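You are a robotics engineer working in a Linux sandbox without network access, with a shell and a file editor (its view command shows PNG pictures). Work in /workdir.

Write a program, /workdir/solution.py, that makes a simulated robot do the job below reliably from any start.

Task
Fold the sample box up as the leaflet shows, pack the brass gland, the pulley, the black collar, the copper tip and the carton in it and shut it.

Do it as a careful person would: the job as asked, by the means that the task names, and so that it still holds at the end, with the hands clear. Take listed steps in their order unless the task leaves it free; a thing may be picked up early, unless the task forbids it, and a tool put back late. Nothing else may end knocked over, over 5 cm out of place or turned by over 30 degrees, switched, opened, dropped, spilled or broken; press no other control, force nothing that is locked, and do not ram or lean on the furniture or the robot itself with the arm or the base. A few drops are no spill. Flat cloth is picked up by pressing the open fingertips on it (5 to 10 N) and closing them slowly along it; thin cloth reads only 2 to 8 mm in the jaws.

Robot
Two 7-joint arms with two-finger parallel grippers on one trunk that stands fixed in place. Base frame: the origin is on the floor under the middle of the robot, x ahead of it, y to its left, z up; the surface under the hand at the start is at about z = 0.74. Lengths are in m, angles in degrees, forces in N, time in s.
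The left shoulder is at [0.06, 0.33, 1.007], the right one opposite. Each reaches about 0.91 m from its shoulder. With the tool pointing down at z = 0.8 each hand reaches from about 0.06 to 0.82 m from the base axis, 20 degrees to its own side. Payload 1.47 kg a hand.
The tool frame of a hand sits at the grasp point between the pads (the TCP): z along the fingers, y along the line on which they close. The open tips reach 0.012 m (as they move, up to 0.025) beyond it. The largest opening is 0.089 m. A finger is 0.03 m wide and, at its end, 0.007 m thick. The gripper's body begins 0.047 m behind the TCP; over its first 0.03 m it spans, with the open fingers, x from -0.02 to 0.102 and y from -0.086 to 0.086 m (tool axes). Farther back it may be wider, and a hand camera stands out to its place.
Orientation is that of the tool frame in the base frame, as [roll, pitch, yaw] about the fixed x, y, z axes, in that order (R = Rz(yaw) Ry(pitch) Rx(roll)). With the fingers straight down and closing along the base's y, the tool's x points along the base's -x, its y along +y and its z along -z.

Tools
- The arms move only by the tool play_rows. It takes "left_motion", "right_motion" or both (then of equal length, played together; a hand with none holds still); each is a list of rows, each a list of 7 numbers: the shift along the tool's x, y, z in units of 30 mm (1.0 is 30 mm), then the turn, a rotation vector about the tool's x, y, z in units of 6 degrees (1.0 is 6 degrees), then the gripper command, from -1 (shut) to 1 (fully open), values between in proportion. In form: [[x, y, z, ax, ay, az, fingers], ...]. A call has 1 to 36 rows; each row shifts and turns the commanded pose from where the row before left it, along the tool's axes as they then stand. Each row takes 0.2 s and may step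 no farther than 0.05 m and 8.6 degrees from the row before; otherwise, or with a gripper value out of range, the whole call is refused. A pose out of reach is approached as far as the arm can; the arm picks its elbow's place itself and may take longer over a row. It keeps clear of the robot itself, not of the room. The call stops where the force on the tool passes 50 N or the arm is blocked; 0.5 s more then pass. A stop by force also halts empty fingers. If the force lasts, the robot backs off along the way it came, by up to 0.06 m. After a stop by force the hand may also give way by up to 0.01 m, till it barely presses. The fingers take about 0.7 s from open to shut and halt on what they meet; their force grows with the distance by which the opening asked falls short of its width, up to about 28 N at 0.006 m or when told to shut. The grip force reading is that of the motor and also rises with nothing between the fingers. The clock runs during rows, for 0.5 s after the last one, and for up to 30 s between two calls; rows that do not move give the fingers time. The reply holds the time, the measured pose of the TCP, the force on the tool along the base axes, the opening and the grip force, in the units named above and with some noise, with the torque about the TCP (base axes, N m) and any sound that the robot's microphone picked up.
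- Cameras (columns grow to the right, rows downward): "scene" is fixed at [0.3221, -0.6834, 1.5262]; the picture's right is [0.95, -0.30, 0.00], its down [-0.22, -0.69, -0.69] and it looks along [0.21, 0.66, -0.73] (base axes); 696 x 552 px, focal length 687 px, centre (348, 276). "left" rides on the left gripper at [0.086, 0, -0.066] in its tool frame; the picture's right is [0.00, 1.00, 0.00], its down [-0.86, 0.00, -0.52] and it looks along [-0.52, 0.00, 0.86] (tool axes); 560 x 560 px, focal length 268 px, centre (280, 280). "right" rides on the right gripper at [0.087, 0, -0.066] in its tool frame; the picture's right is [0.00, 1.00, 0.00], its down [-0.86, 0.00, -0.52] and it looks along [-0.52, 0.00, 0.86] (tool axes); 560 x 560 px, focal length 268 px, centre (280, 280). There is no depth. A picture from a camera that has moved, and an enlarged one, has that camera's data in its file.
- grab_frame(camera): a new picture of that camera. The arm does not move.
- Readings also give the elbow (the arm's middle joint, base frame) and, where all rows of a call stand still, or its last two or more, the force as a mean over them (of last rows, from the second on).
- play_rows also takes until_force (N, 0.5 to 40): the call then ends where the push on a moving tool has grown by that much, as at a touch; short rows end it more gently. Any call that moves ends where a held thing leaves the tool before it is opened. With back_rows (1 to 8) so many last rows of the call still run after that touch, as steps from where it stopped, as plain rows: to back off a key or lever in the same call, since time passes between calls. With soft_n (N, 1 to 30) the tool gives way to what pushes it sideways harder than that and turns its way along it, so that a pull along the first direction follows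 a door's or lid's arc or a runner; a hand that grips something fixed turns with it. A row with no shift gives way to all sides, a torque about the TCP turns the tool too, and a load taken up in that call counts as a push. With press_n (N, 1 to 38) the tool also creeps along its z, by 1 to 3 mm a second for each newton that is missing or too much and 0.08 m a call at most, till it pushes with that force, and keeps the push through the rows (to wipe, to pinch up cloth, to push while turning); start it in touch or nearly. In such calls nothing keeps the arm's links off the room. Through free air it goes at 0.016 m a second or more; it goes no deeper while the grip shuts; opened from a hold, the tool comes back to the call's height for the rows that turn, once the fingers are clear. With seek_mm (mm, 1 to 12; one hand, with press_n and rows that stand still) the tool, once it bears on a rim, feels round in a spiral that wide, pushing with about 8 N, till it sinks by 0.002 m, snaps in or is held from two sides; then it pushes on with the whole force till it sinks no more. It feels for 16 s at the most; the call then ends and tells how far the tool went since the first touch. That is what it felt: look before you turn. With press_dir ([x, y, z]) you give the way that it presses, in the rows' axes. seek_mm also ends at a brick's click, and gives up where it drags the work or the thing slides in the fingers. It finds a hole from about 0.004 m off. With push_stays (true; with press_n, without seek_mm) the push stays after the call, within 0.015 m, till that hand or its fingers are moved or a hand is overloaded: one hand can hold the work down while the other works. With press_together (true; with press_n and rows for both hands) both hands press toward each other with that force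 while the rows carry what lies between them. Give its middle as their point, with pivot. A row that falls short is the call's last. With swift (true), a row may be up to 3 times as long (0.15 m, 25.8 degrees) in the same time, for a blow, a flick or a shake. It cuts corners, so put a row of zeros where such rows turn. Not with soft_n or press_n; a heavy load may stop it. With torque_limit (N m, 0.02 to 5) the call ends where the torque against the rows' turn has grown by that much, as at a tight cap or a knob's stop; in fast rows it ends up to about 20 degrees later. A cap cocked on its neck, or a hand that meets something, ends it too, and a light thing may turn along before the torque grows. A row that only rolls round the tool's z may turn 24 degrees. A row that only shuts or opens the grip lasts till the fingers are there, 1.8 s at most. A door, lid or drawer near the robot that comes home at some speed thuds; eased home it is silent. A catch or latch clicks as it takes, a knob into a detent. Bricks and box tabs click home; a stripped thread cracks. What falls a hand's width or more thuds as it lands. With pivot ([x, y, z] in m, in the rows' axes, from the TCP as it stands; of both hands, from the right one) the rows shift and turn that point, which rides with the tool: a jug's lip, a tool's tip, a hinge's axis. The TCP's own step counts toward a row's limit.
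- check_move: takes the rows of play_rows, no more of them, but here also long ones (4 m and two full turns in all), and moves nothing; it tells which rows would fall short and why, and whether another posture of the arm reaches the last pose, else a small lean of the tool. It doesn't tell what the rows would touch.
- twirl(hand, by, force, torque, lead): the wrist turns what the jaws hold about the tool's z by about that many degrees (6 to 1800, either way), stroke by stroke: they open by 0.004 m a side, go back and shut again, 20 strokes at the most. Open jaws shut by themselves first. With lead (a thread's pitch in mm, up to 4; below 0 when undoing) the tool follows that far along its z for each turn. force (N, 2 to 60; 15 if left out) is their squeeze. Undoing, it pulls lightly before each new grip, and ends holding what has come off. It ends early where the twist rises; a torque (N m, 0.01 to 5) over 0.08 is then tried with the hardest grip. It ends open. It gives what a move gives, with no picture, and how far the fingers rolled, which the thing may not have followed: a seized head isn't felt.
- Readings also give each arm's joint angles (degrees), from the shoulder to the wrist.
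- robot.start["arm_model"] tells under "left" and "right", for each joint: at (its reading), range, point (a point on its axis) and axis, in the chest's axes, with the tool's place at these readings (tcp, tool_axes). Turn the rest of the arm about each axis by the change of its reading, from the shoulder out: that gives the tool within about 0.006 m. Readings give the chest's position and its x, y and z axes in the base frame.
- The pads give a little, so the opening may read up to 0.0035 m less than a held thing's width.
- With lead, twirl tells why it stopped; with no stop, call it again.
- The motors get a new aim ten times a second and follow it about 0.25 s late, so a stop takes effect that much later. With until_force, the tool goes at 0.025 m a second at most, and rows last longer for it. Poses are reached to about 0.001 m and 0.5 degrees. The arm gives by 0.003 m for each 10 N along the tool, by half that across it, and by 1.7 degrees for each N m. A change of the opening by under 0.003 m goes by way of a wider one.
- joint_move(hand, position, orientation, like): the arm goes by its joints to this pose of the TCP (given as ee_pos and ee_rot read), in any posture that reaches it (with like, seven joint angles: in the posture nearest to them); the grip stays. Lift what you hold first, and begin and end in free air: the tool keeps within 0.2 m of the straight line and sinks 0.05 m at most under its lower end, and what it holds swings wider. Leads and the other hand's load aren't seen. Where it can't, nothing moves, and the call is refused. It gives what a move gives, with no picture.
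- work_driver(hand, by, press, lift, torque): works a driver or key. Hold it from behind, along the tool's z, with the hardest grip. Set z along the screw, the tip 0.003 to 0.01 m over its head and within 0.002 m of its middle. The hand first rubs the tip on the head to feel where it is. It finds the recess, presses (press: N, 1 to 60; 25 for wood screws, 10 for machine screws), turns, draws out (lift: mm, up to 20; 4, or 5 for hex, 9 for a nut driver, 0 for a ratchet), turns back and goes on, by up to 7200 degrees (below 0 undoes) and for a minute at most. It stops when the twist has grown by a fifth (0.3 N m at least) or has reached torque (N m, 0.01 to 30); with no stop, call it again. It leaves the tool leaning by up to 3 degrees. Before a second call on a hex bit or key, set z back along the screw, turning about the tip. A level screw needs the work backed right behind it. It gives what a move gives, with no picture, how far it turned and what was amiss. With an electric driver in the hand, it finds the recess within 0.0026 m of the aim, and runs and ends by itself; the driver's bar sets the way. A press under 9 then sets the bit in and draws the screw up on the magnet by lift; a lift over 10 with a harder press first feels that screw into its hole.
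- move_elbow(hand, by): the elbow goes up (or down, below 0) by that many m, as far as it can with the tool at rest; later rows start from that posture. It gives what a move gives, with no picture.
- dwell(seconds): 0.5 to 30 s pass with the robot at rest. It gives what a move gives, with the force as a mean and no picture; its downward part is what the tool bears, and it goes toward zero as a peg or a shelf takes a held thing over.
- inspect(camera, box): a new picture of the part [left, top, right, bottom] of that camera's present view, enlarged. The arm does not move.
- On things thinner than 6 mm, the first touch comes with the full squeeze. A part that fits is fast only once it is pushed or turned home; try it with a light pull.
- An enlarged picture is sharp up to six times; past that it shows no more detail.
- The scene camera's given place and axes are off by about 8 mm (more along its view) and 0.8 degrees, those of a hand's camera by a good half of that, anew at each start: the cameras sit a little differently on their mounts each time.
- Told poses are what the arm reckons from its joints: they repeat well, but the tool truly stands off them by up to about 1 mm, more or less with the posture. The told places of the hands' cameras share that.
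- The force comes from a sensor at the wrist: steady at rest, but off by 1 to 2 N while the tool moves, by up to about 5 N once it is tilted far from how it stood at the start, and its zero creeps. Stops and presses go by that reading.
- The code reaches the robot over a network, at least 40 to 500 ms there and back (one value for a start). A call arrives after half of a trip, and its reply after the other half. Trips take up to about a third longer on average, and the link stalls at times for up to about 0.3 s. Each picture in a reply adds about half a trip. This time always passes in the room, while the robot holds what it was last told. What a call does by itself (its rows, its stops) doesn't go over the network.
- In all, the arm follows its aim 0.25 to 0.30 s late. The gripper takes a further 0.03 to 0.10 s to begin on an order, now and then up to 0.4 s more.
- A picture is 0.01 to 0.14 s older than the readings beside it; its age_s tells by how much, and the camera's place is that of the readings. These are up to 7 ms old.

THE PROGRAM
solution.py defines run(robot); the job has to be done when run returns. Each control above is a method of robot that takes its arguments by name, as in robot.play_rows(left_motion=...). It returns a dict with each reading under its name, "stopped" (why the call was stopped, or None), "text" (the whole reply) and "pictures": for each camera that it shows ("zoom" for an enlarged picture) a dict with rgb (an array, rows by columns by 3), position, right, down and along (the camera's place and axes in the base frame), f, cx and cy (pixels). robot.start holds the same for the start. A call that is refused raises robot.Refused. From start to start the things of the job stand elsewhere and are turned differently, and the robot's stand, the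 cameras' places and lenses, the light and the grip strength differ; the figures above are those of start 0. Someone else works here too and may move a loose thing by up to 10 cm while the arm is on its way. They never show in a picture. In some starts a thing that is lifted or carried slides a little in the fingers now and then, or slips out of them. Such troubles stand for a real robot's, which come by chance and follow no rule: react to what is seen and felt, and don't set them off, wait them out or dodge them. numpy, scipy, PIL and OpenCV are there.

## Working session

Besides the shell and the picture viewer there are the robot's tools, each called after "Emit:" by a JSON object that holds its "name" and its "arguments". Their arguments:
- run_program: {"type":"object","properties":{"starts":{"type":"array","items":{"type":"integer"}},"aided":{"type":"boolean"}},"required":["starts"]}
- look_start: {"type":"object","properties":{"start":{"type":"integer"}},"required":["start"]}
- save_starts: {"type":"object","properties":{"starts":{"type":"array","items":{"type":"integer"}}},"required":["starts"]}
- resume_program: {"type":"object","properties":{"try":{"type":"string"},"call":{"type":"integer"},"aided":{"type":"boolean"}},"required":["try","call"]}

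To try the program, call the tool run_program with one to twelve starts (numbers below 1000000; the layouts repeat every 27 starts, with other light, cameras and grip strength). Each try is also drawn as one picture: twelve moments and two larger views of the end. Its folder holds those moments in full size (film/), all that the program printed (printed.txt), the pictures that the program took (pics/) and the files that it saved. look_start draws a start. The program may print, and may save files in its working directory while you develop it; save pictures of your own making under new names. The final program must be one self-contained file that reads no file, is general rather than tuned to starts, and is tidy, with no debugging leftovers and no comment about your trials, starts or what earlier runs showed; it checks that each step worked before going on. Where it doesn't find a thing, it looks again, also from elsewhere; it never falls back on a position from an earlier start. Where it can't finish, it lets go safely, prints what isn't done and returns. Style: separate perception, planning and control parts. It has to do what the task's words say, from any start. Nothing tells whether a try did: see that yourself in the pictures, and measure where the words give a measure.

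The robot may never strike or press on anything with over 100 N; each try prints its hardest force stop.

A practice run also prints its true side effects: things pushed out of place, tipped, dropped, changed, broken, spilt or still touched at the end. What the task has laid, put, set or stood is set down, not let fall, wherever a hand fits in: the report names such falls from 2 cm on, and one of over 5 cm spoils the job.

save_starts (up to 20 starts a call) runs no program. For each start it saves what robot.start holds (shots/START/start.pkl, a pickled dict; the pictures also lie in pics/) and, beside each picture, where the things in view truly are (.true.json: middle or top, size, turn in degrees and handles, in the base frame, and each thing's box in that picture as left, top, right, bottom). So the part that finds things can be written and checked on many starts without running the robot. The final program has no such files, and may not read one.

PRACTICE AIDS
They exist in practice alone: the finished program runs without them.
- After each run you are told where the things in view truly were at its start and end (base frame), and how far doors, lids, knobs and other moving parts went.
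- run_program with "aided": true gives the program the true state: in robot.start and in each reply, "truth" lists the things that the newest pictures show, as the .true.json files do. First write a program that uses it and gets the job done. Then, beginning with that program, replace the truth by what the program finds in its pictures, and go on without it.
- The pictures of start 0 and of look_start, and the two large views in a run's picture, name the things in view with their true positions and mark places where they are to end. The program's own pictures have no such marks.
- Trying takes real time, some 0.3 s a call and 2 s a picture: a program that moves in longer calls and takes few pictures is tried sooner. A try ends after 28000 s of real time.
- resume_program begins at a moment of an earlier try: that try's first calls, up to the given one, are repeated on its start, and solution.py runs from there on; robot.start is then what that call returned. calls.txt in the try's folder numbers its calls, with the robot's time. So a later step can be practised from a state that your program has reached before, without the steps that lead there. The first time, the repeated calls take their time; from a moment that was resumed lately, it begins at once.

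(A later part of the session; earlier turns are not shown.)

```bash
cd /workdir; md5sum solution.py keep/solution_v6.py; wc -l src/*; cat src/6_job.py
```

```text
7092aa7cf6bd1265f4cc2173b7f4a5f3  solution.py
7092aa7cf6bd1265f4cc2173b7f4a5f3  keep/solution_v6.py
   90 src/1_base.py
   95 src/2_models.py
  333 src/3_perception.py
  534 src/4_planning.py
  280 src/5_control.py
  598 src/6_job.py
 1930 total
# ======================================================================================================
# The job
# ======================================================================================================

TRIES = 7
LOOKS = 4
STROKES = 8
CARRY_HEIGHT = 58
LOCKED = 82
SHUT = 176


class Scene:
    """What is known of the table, the box and the parts, and the looks that keep it up to date."""

    def __init__(self, arms):
        self.arms = arms
        self.eyes = {hand: Eye() for hand in HANDS}
        self.table = self.box = None
        self.folds, self.parts = {}, {}
        self.springy = set()
        self.last_views = []

    def view(self, hand):
        screens = [solid @ pose.axes.T + pose.tcp
                   for pose in map(self.arms.measured, HANDS) for solid in gripper_solids(pose.gap)]
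        return View(self.arms.picture(hand), self.eyes[hand], screens)

    def views_from(self, frame, pose_of):
        self.arms.travel(frame, **{hand: [pose_of(hand)] for hand in HANDS})
        return [self.view(hand) for hand in HANDS]

    def overview(self, aside=0):
        """Six views from high above the table."""
        with suppress(OutOfReach):
            self.arms.travel(ROOM, **{hand: [raised(Hand(self.arms, hand, ROOM).aim, 320)] for hand in HANDS})
        return [view for x, camera in ((550, U), (550, -U), (340, -U)) for view in self.views_from(
            ROOM, lambda hand: Pose(vec(x, (225 + aside) * SIGN[hand], 340), tool_axes(camera), 89))]

    def views_of_blank(self, height, camera):
        x, y, _ = np.clip(self.box.to_base(56 * U), (380, -120, 0), (540, 120, 0))
        return self.views_from(ROOM, lambda hand: Pose(vec(x, y + 130 * SIGN[hand], height), tool_axes(camera), 88))

    def survey(self, aside):
        """Finds the blank, the table and the parts. A low look at the blank tells a camera's shift from its tilt."""
        views = self.overview(aside)
        for eye in self.eyes.values():
            eye.learn_colours([view for view in views if view.eye is eye])
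        rough = search_box(views, {})
        if rough is None:
            raise Trouble("the blank is not seen")
        self.box, fit = calibrate(views, rough, 4)
        self.table = find_table(views, self.box)
        if fit.agreement < 0.5 or self.table is None:
            raise Trouble("the blank and the table are not seen clearly")
        self.box, _ = calibrate(views + self.views_of_blank(120, -U), self.box, 4)
        self.parts = {}
        self.find_parts(views)

    def find_parts(self, views):
        for name in [name for name in PARTS if not self.spot(name, views)]:
            self.search(name)

    def calibrate_closely(self, lookout):
        views = [view for inward in (False, True)
                 for view in self.views_from(self.box, partial(watch_pose, lookout=lookout._replace(inward=inward)))]
        self.locate_box(views)
        self.box, _ = calibrate(views, self.box, 2)

    def watch(self, lookout, creases=()):
        """Looks at the box from both sides: where it is, and how far these creases are folded."""
        for _ in range(2):
            believed = self.box
            self.locate_box(self.views_from(believed, partial(watch_pose, lookout=lookout)), creases)
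            if np.linalg.norm(self.box.xy - believed.xy) < 15:
                return

    def locate_box(self, views, creases=()):
        """Fits the box where it was. If that fits badly, it is searched for, in the end from high above."""
        def sighted(rough):
            return sight_box(views, rough, self.folds, self.springy, creases)
        yaws = self.box.yaw + (np.arange(-45, 46, 3) if self.folds else np.arange(0, 360, 3))
        best = sighted(self.box)
        if best.agreement < 0.72:
            best = max(best, sighted(search_box(views, self.folds, yaws)), key=lambda sighting: sighting.agreement)
        if best.agreement < 0.5:
            views = self.overview()
            best = sighted(search_box(views, self.folds, yaws))
        if best.agreement < 0.5:
            raise Trouble("the box is not found")
        self.box, self.last_views = best.place, views
        self.folds.update(best.angles)

    def solids(self, without):
        """Everything on the table that a hand has to keep clear of."""
        return (standing_solids(self.table) + [self.box.to_base(solid) for solid in joined(box_solids(self.folds))]
                + self.other_parts(without))

    def other_parts(self, name):
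        return [solid for other, place in self.parts.items() if other != name
                for solid in part_solids(other, place, self.floor(place))]

    def floor(self, place):
        """The height of what a part at this place stands on."""
        point = self.box.to_local(place.to_base(np.zeros(3)))
        flat = [solid for solid in joined(box_solids(self.folds)) if solid[:, 2].max() < 2 * CARD]
        return CARD if clearance(point, flat) <= 0 else 0.0

    def rough_place(self, name, views, near):
        grid = Grid.around(near.xy, 150) if near else Grid(150, 1000, -800, 800)
        others = [part_solids(other, place)[0] for other, place in self.parts.items() if other != name]
        return search_part(views, name, grid, self.table, others)

    def shows_part_in(self, area):
        """Whether the last look at the box showed that a part has come into this area."""
        places = [self.rough_place(name, self.last_views, near) for name, near in self.parts.items()]
        return any(place and clearance(place.to_base(np.zeros(3)), area) < 10 for place in places)

    def spot(self, name, views, near=None):
        """Finds a part in these views, anywhere on the table or near a place."""
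        place = self.rough_place(name, views, near)
        if place is None:
            return False
        view = min(views, key=lambda view: np.linalg.norm(view.position[:2] - place.xy))
        fitted, fit = fit_part(view, name, place, self.floor(place))
        self.parts[name] = fitted if fit.count > 8 and fit.agreement > 0.3 else place
        return True

    def search(self, name):
        """Looks for a part all over the table."""
        if not any(self.spot(name, self.overview(aside)) for aside in (0, 150, -60)):
            raise Trouble(f"the {name} is not found")

    def holds(self, name):
        return lies_in_box(name, self.parts[name], self.box)


class Job:
    def __init__(self, robot):
        self.arms = Arms(robot)
        self.scene = Scene(self.arms)
        self.stations = self.station = None
        self.packed = set()

    def steps(self):
        """The leaflet's steps in its order, with the packing before its last one."""
        steps = [("find the blank and the parts", self.survey), ("make room to fold", self.make_room)]
        steps += [(f"fold the {hand} side up", partial(self.fold_side, hand)) for hand in HANDS]
        steps += [(f"fold the {hand} ears in", partial(self.fold_ears, hand)) for hand in HANDS[::-1]]
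        steps += [("raise the front wall", self.raise_front), ("lock the front wall", self.lock_front),
                  ("pull the box nearer", partial(self.drag_to, 1)), ("fold the back wall", self.fold_back)]
        steps += [(f"fold the {hand} wing", partial(self.fold_wing, hand)) for hand in HANDS]
        steps += [("fold the flap", self.fold_flap), ("set the box ready for packing", partial(self.drag_to, 2))]
        steps += [(f"pack the {name}", partial(self.pack, name)) for name in SLOTS]
        return steps + [("shut the lid", self.shut_lid)]

    def carry_out(self, title, step):
        """Runs a step until its own checks pass. Tells whether they did."""
        for _ in range(TRIES):
            try:
                self.unwind()
                self.keep_clear()
                step()
                return True
            except Exception as trouble:
                print(f"{title}: {trouble}")
                self.recover()
        return False

    def recover(self):
        """Lets go, takes the hands clear and looks again."""
        try:
            self.let_go()
            if self.station:
                self.watch(*self.scene.springy)
            elif self.stations:
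                self.scene.find_parts(self.scene.overview())
        except Exception as trouble:
            print(f"while taking the hands clear: {trouble}")

    def let_go(self):
        for hand in self.hands(ROOM):
            if self.arms.carrying and hand.grips:
                hand.feel((3 - tip_of(hand.aim)[2]) * W, 3)
                self.arms.carrying = None
            if hand.grips:
                hand.grip(hand.pose.gap + 14)
            hand.rise(TRAVEL_HEIGHT)
        self.arms.carrying = None

    def unwind(self):
        for hand in filter(self.arms.is_wound, HANDS):
            self.spread()
            self.arms.unwind(hand)

    def leave(self):
        self.let_go()
        self.spread()
        self.arms.travel(ROOM, **{hand: [rest_pose(hand)] for hand in HANDS})

    def hands(self, frame=None, first="left"):
        return [Hand(self.arms, name, frame or self.scene.box) for name in (first, OTHER[first])]

    def spread(self):
        """Lifts the hands and moves them apart, so that they can turn."""
        paths = {}
        for hand in self.hands(self.scene.box if self.station else ROOM):
            s, above = SIGN[hand.name], raised(hand.aim, max(tip_of(hand.aim)[2], 135))
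            paths[hand.name] = [above, shifted(above, s * V * max(130 - s * above.tcp[1], 0))]
        self.arms.travel(hand.frame, **paths)

    def watch(self, *creases):
        self.spread()
        self.scene.watch(self.station.lookout, creases)

    def stand_by(self, **poses):
        """Takes each hand beside the box, high up, turned as for the pose it will go to."""
        self.arms.travel(self.scene.box, **{hand: [
            tip_pose((min(pose.tcp[0], 150), 130 * SIGN[hand], 130), pose.axes, pose.gap)]
            for hand, pose in poses.items()})

    def expect(self, crease, angle, least):
        """Looks whether a crease that was just folded has come to rest near that angle."""
        self.scene.folds[crease] = angle
        self.scene.springy.add(crease)
        self.watch(crease)
        if self.scene.folds[crease] < least:
            raise Trouble(f"the {crease} stands at {self.scene.folds[crease]:.0f} degrees only")

    # --- getting ready ------------------------------------------------------------------------------------

    def survey(self):
        self.scene.survey(0 if self.scene.box is None else 60)
        self.stations = choose_stations(self.scene.table, self.scene.box)

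    def make_room(self):
        scene, goal = self.scene, self.stations[0].place
        self.clear(work_area(self.stations) + swept_area(plan_slide(scene.box, goal, scene.table)))
        self.slide(goal)
        scene.calibrate_closely(self.stations[0].lookout)
        self.station = self.stations[0]

    def clear(self, area):
        """Puts aside the parts that stand in the area, and those that only a leaning hand reaches."""
        scene = self.scene
        while True:
            grasps = {name: self.plan_grasp(name) for name, place in scene.parts.items()}
            due = [name for name, grasp in grasps.items() if grasp.lean or clearance(
                np.vstack(part_solids(name, scene.parts[name])), area) < 0]
            if not due:
                return
            name = max(due, key=lambda name: clearance(
                gripper_points(placed(ROOM, grasps[name].pose)), scene.solids(name)))
            self.park(name, area)

    def keep_clear(self):
        """Until the packing begins, puts aside any part that has got in the way."""
        if self.station and self.station is not self.stations[-1]:
            area = work_area(self.stations)
            if self.scene.shows_part_in(area):
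                self.scene.find_parts(self.scene.overview())
                self.clear(area)
                self.watch()

    def slide(self, goal):
        """Slides the flat blank to its place, stroke by stroke, under the shut fingertips of both hands.
        A stroke may fall short or be stopped: the look before the next one tells how far the blank has come."""
        scene = self.scene
        for _ in range(STROKES):
            self.spread()
            scene.locate_box(scene.views_of_blank(230, U))
            if np.linalg.norm(scene.box.xy - goal.xy) < 8 and abs(scene.box.yaw) < 3.5:
                return
            way = plan_slide(scene.box, goal, scene.table, scene.other_parts(None))
            reached, stroke = plan_stroke(way, scene.table)
            self.arms.play({name: [raised(poses[0], TABLE_Z + h) for h in (80, 38)] for name, poses in stroke.items()},
                           45, True)
            if self.arms.play({name: [shifted(poses[0], 3 * W)] for name, poses in stroke.items()}, until_force=4):
                raise Trouble("something lies on the blank")
            pressing = dict(press_n=12, press_dir=[0, 0, 1])
            self.arms.play({name: [self.arms.aim[name]] * 7 for name in HANDS}, **pressing)
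            with suppress(Trouble):
                self.arms.play({name: [raised(pose, tip_of(self.arms.aim[name])[2]) for pose in poses]
                                for name, poses in stroke.items()}, **pressing)
            self.arms.play({name: [shifted(self.arms.aim[name], 15 * W)] for name in HANDS})
            scene.box = reached
        raise Trouble("the blank does not follow the fingers")

    def drag_to(self, stage):
        """Moves the box to a station by its front wall, unless it stands there."""
        self.station = self.stations[stage]
        if self.at_station():
            return
        grip, hand = double_wall_grip(0, 20), self.hands()[1]
        self.arms.travel(self.scene.box, left=[shifted(watch_pose("left", Lookout(0, 140, True)), 150 * V)])
        hand.pinch(grip, 40, 3 * CARD)
        self.scene.box = hand.frame = self.station.place
        hand.move(grip, stride=20)
        hand.unpinch(40)
        self.watch()
        if not self.at_station():
            raise Trouble("the box has not come to its place")

    def at_station(self):
        return np.linalg.norm(self.scene.box.xy - self.station.place.xy) < 12 and abs(self.scene.box.yaw) < 4

    # --- folding ------------------------------------------------------------------------------------------

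    def fold_panel(self, name, hand, crease, camera, holding, limit, force, arc=()):
        """This hand folds a panel over while the other one holds the card down."""
        pusher, holder = self.hands(first=hand)
        self.stand_by(**{hand: edge_pose(crease, camera), holder.name: holding})
        pusher.travel(raised(edge_pose(crease, camera), TRAVEL_HEIGHT))
        angle = self.scene.folds.setdefault(name, 0)
        self.scene.springy.add(name)
        with holder.holding_down(holding, 28, crease.outward, arc=arc):
            pusher.fold_over(crease, camera, max(angle, 0), limit, force)

    def fold_on_lid(self, name, hand, crease, camera, holding, limit, force):
        """The raised lid is pressed flat for this. That tips the tray up, so the tray is pressed down afterwards."""
        self.drag_to(1)
        self.fold_panel(name, hand, crease, camera, holding, limit, force, lid_arc(holding))
        holder, pressing = self.hands(first=hand)[1], tray_press(holding)
        holder.travel(raised(holder.aim, 135), raised(pressing, 135), raised(pressing, 55))
        holder.move(pressing, stride=10)

    def fold_side(self, hand):
        self.fold_panel(f"{hand} side", hand, SIDE[hand], U, floor_holder_pose(OTHER[hand]), 138, 20)
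        self.scene.folds.update({f"{hand} front ear": -8, f"{hand} back ear": -8})
        self.expect(f"{hand} side", 78, 64)

    def fold_ears(self, side):
        hand, holder = self.hands(first=side)
        holding, folds = floor_holder_pose(holder.name), self.scene.folds
        self.stand_by(**{side: holding._replace(gap=48), holder.name: holding})
        with holder.holding_down(holding, 25):
            for end, ear in ((-1, f"{side} front ear"), (1, f"{side} back ear")):
                if folds[ear] < 85:
                    sweep, pinch, release = ear_poses(side, end, folds[f"{side} side"])
                    hand.travel(raised(sweep[0], 80), sweep[0])
                    hand.move(*sweep[1:], pinch)
                    hand.shut_on(2 * CARD)
                    hand.move(release[0], *release)
                    folds[ear] = 92
        self.watch()

    def raise_front(self):
        """Creases the inner wall and then, gripping it, the front wall."""
        holder, hand = self.hands()
        folds = self.scene.folds
        self.stand_by(left=front_holder_pose(), right=edge_pose(INNER_WALL, -V))
        hand.travel(raised(edge_pose(INNER_WALL, -V), 110))
        self.scene.springy |= {"front wall", "inner wall"}
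        folds.update({name: max(folds.get(name, 0), 0) for name in ("front wall", "inner wall")})
        with holder.holding_down(front_holder_pose(), 40, -U):
            if folds["inner wall"] < 15:
                hand.lift_edge(INNER_WALL, -V, folds["inner wall"])
            else:
                hand.travel(raised(shifted(inner_wall_push(24, 60), -14 * U), 80))
            hand.move(shifted(inner_wall_push(24, 60), -8 * U))
            hand.move(*[inner_wall_push(angle, 60 if angle < 60 else 50) for angle in range(24, 81, 8)])
            hand.move(*[inner_wall_grip(6, 78, gap) for gap in (40, 28, 16, 6, 0)])
            hand.shut_on(CARD)
            arc = [(6, 78), (20, 72), (40, 60), (60, 48), (74, 38), (84, 28)]
            hand.move(*[inner_wall_grip(*angles) for angles in arc + [(70, 34), (46, 38)]], stride=6)
            hand.unpinch(30, 40)
        folds.update({"wall top": 7, "inner wall": 36})
        self.expect("front wall", 36, 15)

    def lock_front(self):
        folds = self.scene.folds
        if folds["front wall"] < LOCKED:
            self.roll_front_over()
        folds.update({"wall top": 86, "inner wall": 94, "left side": 90, "right side": 90})
        self.expect("front wall", 90, LOCKED)
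        folds.update({"front wall": 90, "inner wall": 94, "left side": 90, "right side": 90})
        self.scene.springy.clear()

    def roll_front_over(self):
        """One hand holds both sides upright, the other rolls the front wall over their ears."""
        holder, hand = self.hands()
        folds, holding = self.scene.folds, [ears_press(angle) for angle in (76, 80, 85, 90)]
        tipping, rolling = roll_over_poses(hanging_low=folds["wall top"] > 15)
        self.stand_by(left=holding[0], right=tipping[0])
        hand.travel(raised(tipping[0], 110))
        holder.travel(raised(holding[0], 110), raised(holding[0], 60))
        holder.move(*holding, stride=2.5)
        self.arms.clicks = 0
        try:
            hand.travel(tipping[0])
            hand.move(*tipping[1:], stride=6)
            folds.update({"front wall": 50, "wall top": 30, "inner wall": 76})
            with suppress(OutOfReach):
                hand.move(*rolling, double_wall_grip(-15, 16), stride=2.5)
            if not 2.5 * CARD < hand.squeeze() < 6 * CARD:
                raise Trouble("the inner wall has not come down")
            holder.move(shifted(holder.aim, 30 * W))
            holder.travel(raised(holder.aim, 85), shifted(raised(latch_pose(), 85), (90, 50, 0)))
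            self.press_tabs_home()
        finally:
            hand.unpinch(76)

    def press_tabs_home(self):
        """While one hand pinches the double wall and eases off, the other presses on its top."""
        frame = self.scene.box
        outer_face = tip_of(self.hands()[1].pose, -U)[0]
        self.scene.box = Place(*frame.to_base((outer_face - DOUBLE_WALL_U + 1.5 * CARD) * U)[:2], frame.yaw)
        presser, hand = self.hands()
        for _ in range(TRIES):
            with presser.holding_down(latch_pose(), 35, height=48):
                for gap in (6, 7, 7.5, 8, 8.5, 9):
                    hand.move(*[hand.aim._replace(gap=gap)] * 4)
                    if self.arms.clicks >= 2:
                        hand.grip(13)
                        return
                    if hand.grip(0) > 4 * CARD:
                        break
        raise Trouble("the tabs do not click into their slots")

    def fold_back(self):
        """The tray is tipped onto the back wall and back again, which leaves the wall and the lid raised."""
        self.drag_to(1)
        hand = self.hands()[0]
        self.stand_by(left=tipping_grip(0))
        hand.pinch(tipping_grip(0), 30, CARD)
        self.scene.folds.setdefault("back wall", 0)
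        self.scene.springy.add("back wall")
        arc = [tipping_grip(angle) for angle in np.linspace(0, TIPPED, 8)]
        with suppress(OutOfReach):
            hand.move(*arc, stride=8)
        hand.move(*arc[-2::-1], stride=8)
        hand.unpinch()
        self.expect("back wall", 28, 18)

    def fold_wing(self, hand):
        self.fold_on_lid(f"{hand} wing", hand, WING[hand], U, lid_holder_pose(OTHER[hand]), 140, 25)
        self.expect(f"{hand} wing", 91, 82)

    def fold_flap(self):
        """The flap is creased less than the wings: its spring against the front wall will hold the lid shut."""
        self.fold_on_lid("flap", "left", FLAP, V, flap_holder_pose(), 118, 0)
        self.expect("flap", 57, 40)

    # --- moving the parts ---------------------------------------------------------------------------------

    def work_alone(self, name):
        """Gives this hand the table: the other one goes to its rest."""
        hand, other = self.hands(ROOM, name)
        if np.linalg.norm(other.aim.tcp - rest_pose(other.name).tcp) > 10:
            other.travel(raised(other.aim, max(tip_of(other.aim)[2], TRAVEL_HEIGHT)), rest_pose(other.name))
        hand.rise(TRAVEL_HEIGHT)
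        return hand

    def plan_grasp(self, name):
        place = self.scene.parts[name]
        return plan_grasp(name, place, self.scene.floor(place), self.scene.solids(name))

    def approach(self, name):
        """Looks at a part from just above until it is where it was thought to be. Gives the grasp for it."""
        scene, part = self.scene, PARTS[name]
        for _ in range(LOOKS):
            grasp, believed = self.plan_grasp(name), scene.parts[name]
            hand, pose = self.work_alone(grasp.hand), grasp.pose._replace(gap=grasp.opening)
            hand.travel(raised(pose, TRAVEL_HEIGHT), raised(pose, 75))
            if self.arms.is_wound(hand.name):
                self.arms.unwind(hand.name)
                hand.travel(raised(pose, TRAVEL_HEIGHT), raised(pose, 75))
            if not scene.spot(name, [scene.view(hand.name)], believed):
                scene.search(name)
            found = scene.parts[name]
            roll = wrap(found.yaw - believed.yaw, part.period) if part.period else 0
            if np.linalg.norm(found.xy - believed.xy) < 6 and abs(roll) < 10:
                return grasp._replace(
                    pose=Pose(pose.tcp + (*(found.xy - believed.xy), 0), turn(W, roll) @ pose.axes, pose.gap))
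        raise Trouble(f"the {name} is not seen steadily")

    def pick(self, name, grasp):
        """Lifts a part, upright or on its side. Gives the pose in which the hand would hold it on the table.
        The fingers are told to close only as far as a firm grip needs, so that they don't flick a slipping part."""
        hand, pose, part = Hand(self.arms, grasp.hand, ROOM), grasp.pose, PARTS[name]
        floor = self.scene.floor(self.scene.parts[name])
        hand.move(raised(pose, 55))
        if hand.move(pose, until_force=4) and hand.pose.tcp[2] > pose.tcp[2] + 3:
            raise Trouble(f"the fingers touch something beside the {name}")
        width = hand.grip(0)
        if not min(part.width, part.height) - 5 < width < part.width + 7:
            raise Trouble(f"the {name} is not in the fingers")
        hand.grip(width - 8)
        self.arms.carrying = name
        hand.move(shifted(hand.aim, (CARRY_HEIGHT - floor) * W), stride=20)
        return shifted(pose, -floor * W)

    def put_down(self, hand, name, way, pose):
        """Carries the part along a way and lowers it till it stands."""
        gap = hand.aim.gap
        try:
            hand.travel(*[raised(p, CARRY_HEIGHT + GRIP_HEIGHT[name])._replace(gap=gap)
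                          for p in [hand.aim, *way, pose]])
            if not hand.grips:
                raise Slipped(f"the {name} left the fingers")
            height = np.inf
            while hand.move(shifted(pose, -5 * W, gap), until_force=2.5) and hand.pose.tcp[2] < height - 1.5:
                height = hand.pose.tcp[2]
                if height < pose.tcp[2] + 2:
                    break
        finally:
            self.scene.parts[name] = Place(*hand.frame.to_base(tip_of(hand.pose))[:2],
                                           hand.frame.yaw + lean_and_heading(hand.pose.axes)[1])
        if hand.pose.tcp[2] > pose.tcp[2] + 10:
            return False
        self.arms.carrying = None
        hand.grip(hand.pose.gap + 7)
        hand.move(shifted(hand.aim, 30 * W), stride=15)
        hand.rise(100)
        return True

    def set_aside(self, hand, name, pose, area):
        scene, start = self.scene, tip_of(pose)[:2]
        spot = parking_spot(hand, start, scene.table, area, scene.other_parts(name))
        if not self.put_down(Hand(self.arms, hand, ROOM), name, [], shifted(pose, (*(spot - start), 0))):
            raise Trouble(f"something is in the way of the {name}")

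    def park(self, name, area):
        grasp = self.approach(name)
        self.set_aside(grasp.hand, name, self.pick(name, grasp), area)

    def put_in(self, name):
        """Takes a part into the box from the side, clear of the lid. One that has slid into it is set down anew."""
        scene, grasp = self.scene, self.approach(name)
        if scene.holds(name) and grasp.room < 1:
            return
        hand, pose = Hand(self.arms, grasp.hand, scene.box), plan_packing(grasp.hand, name, scene.box,
                                                                          scene.other_parts(name))
        self.pick(name, grasp)
        if not self.put_down(hand, name, way_into_box(hand.aim, pose), pose):
            on_table = seen_from(ROOM, placed(scene.box, shifted(pose, -CARD * W)))
            self.set_aside(hand.name, name, on_table, work_area([self.station]))
            raise Trouble(f"the {name} does not go down into the box")

    def pack(self, name):
        """Packs this part, and again any earlier one that is no longer seen in the box."""
        scene, due = self.scene, list(SLOTS)[:list(SLOTS).index(name) + 1]
        for part in due:
            if part not in self.packed:
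                self.put_in(part)
                self.packed.add(part)
        self.watch()
        self.work_alone("left")
        self.arms.travel(scene.box, left=[look_in_pose()])
        view = scene.view("left")
        for part in due:
            if not scene.spot(part, [view], scene.parts[part]) or not scene.holds(part):
                self.packed.remove(part)
        if len(self.packed) < len(due):
            raise Trouble("not seen in the box: " + ", ".join(part for part in due if part not in self.packed))

    # --- shutting -----------------------------------------------------------------------------------------

    def shut_lid(self):
        self.watch()
        pusher, holder = self.hands()
        folds = self.scene.folds
        if folds["back wall"] + folds.setdefault("lid", 0) > SHUT:
            return
        back, start = folds["back wall"], min(folds["back wall"] + folds["lid"], 120)
        way = [lid_push(np.interp(angle, (start, start + 69), (back, 89)), angle) for angle in np.arange(start, 137, 5)]
        holding, backstop = side_grip(holder.name, -25, 35, U, -45), backstop_pose()
        self.stand_by(left=way[0], right=holding)
        holder.pinch(holding, 30, CARD)
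        pusher.travel(raised(pusher.aim, 190), raised(shifted(way[0], 22 * U), 190), shifted(way[0], 14 * U))
        self.scene.springy.add("lid")
        pusher.move(*way)
        holder.unpinch(20, 50)
        holder.travel(tip_pose((-40, -170, 90), tool_axes(U, -U, 20), 30), shifted(backstop, (25, -160, 45)),
                      shifted(backstop, (25, 0, 6)))
        holder.move(backstop, stride=10)
        pusher.move(*[lid_push(89, angle) for angle in (142, 148, 155)])
        for pose in tuck_poses():
            pusher.move(pose, pose)
            if np.linalg.norm(pusher.force) > 20:
                raise Trouble("the lid does not go down")
        pusher.move(shifted(pusher.aim, 15 * W), stride=8)
        pusher.rise(135)
        holder.travel(shifted(holder.aim, 25 * U), shifted(backstop, (25, -130, 45)))
        folds.update({"back wall": 88, "flap": 90, "left wing": 90, "right wing": 90})
        self.scene.springy = {"back wall"}
        self.expect("lid", 92, 0)
        if self.scene.folds["back wall"] + self.scene.folds["lid"] < SHUT:
            raise Trouble("the lid has sprung up again")


def run(robot):
    job = Job(robot)
    left_to_do = job.steps()
    while left_to_do and job.carry_out(*left_to_do[0]):
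        left_to_do.pop(0)
    job.carry_out("take the hands clear", job.leave)
    print("Not done: " + "; ".join(title for title, _ in left_to_do) if left_to_do else "The box is packed and shut.")
```

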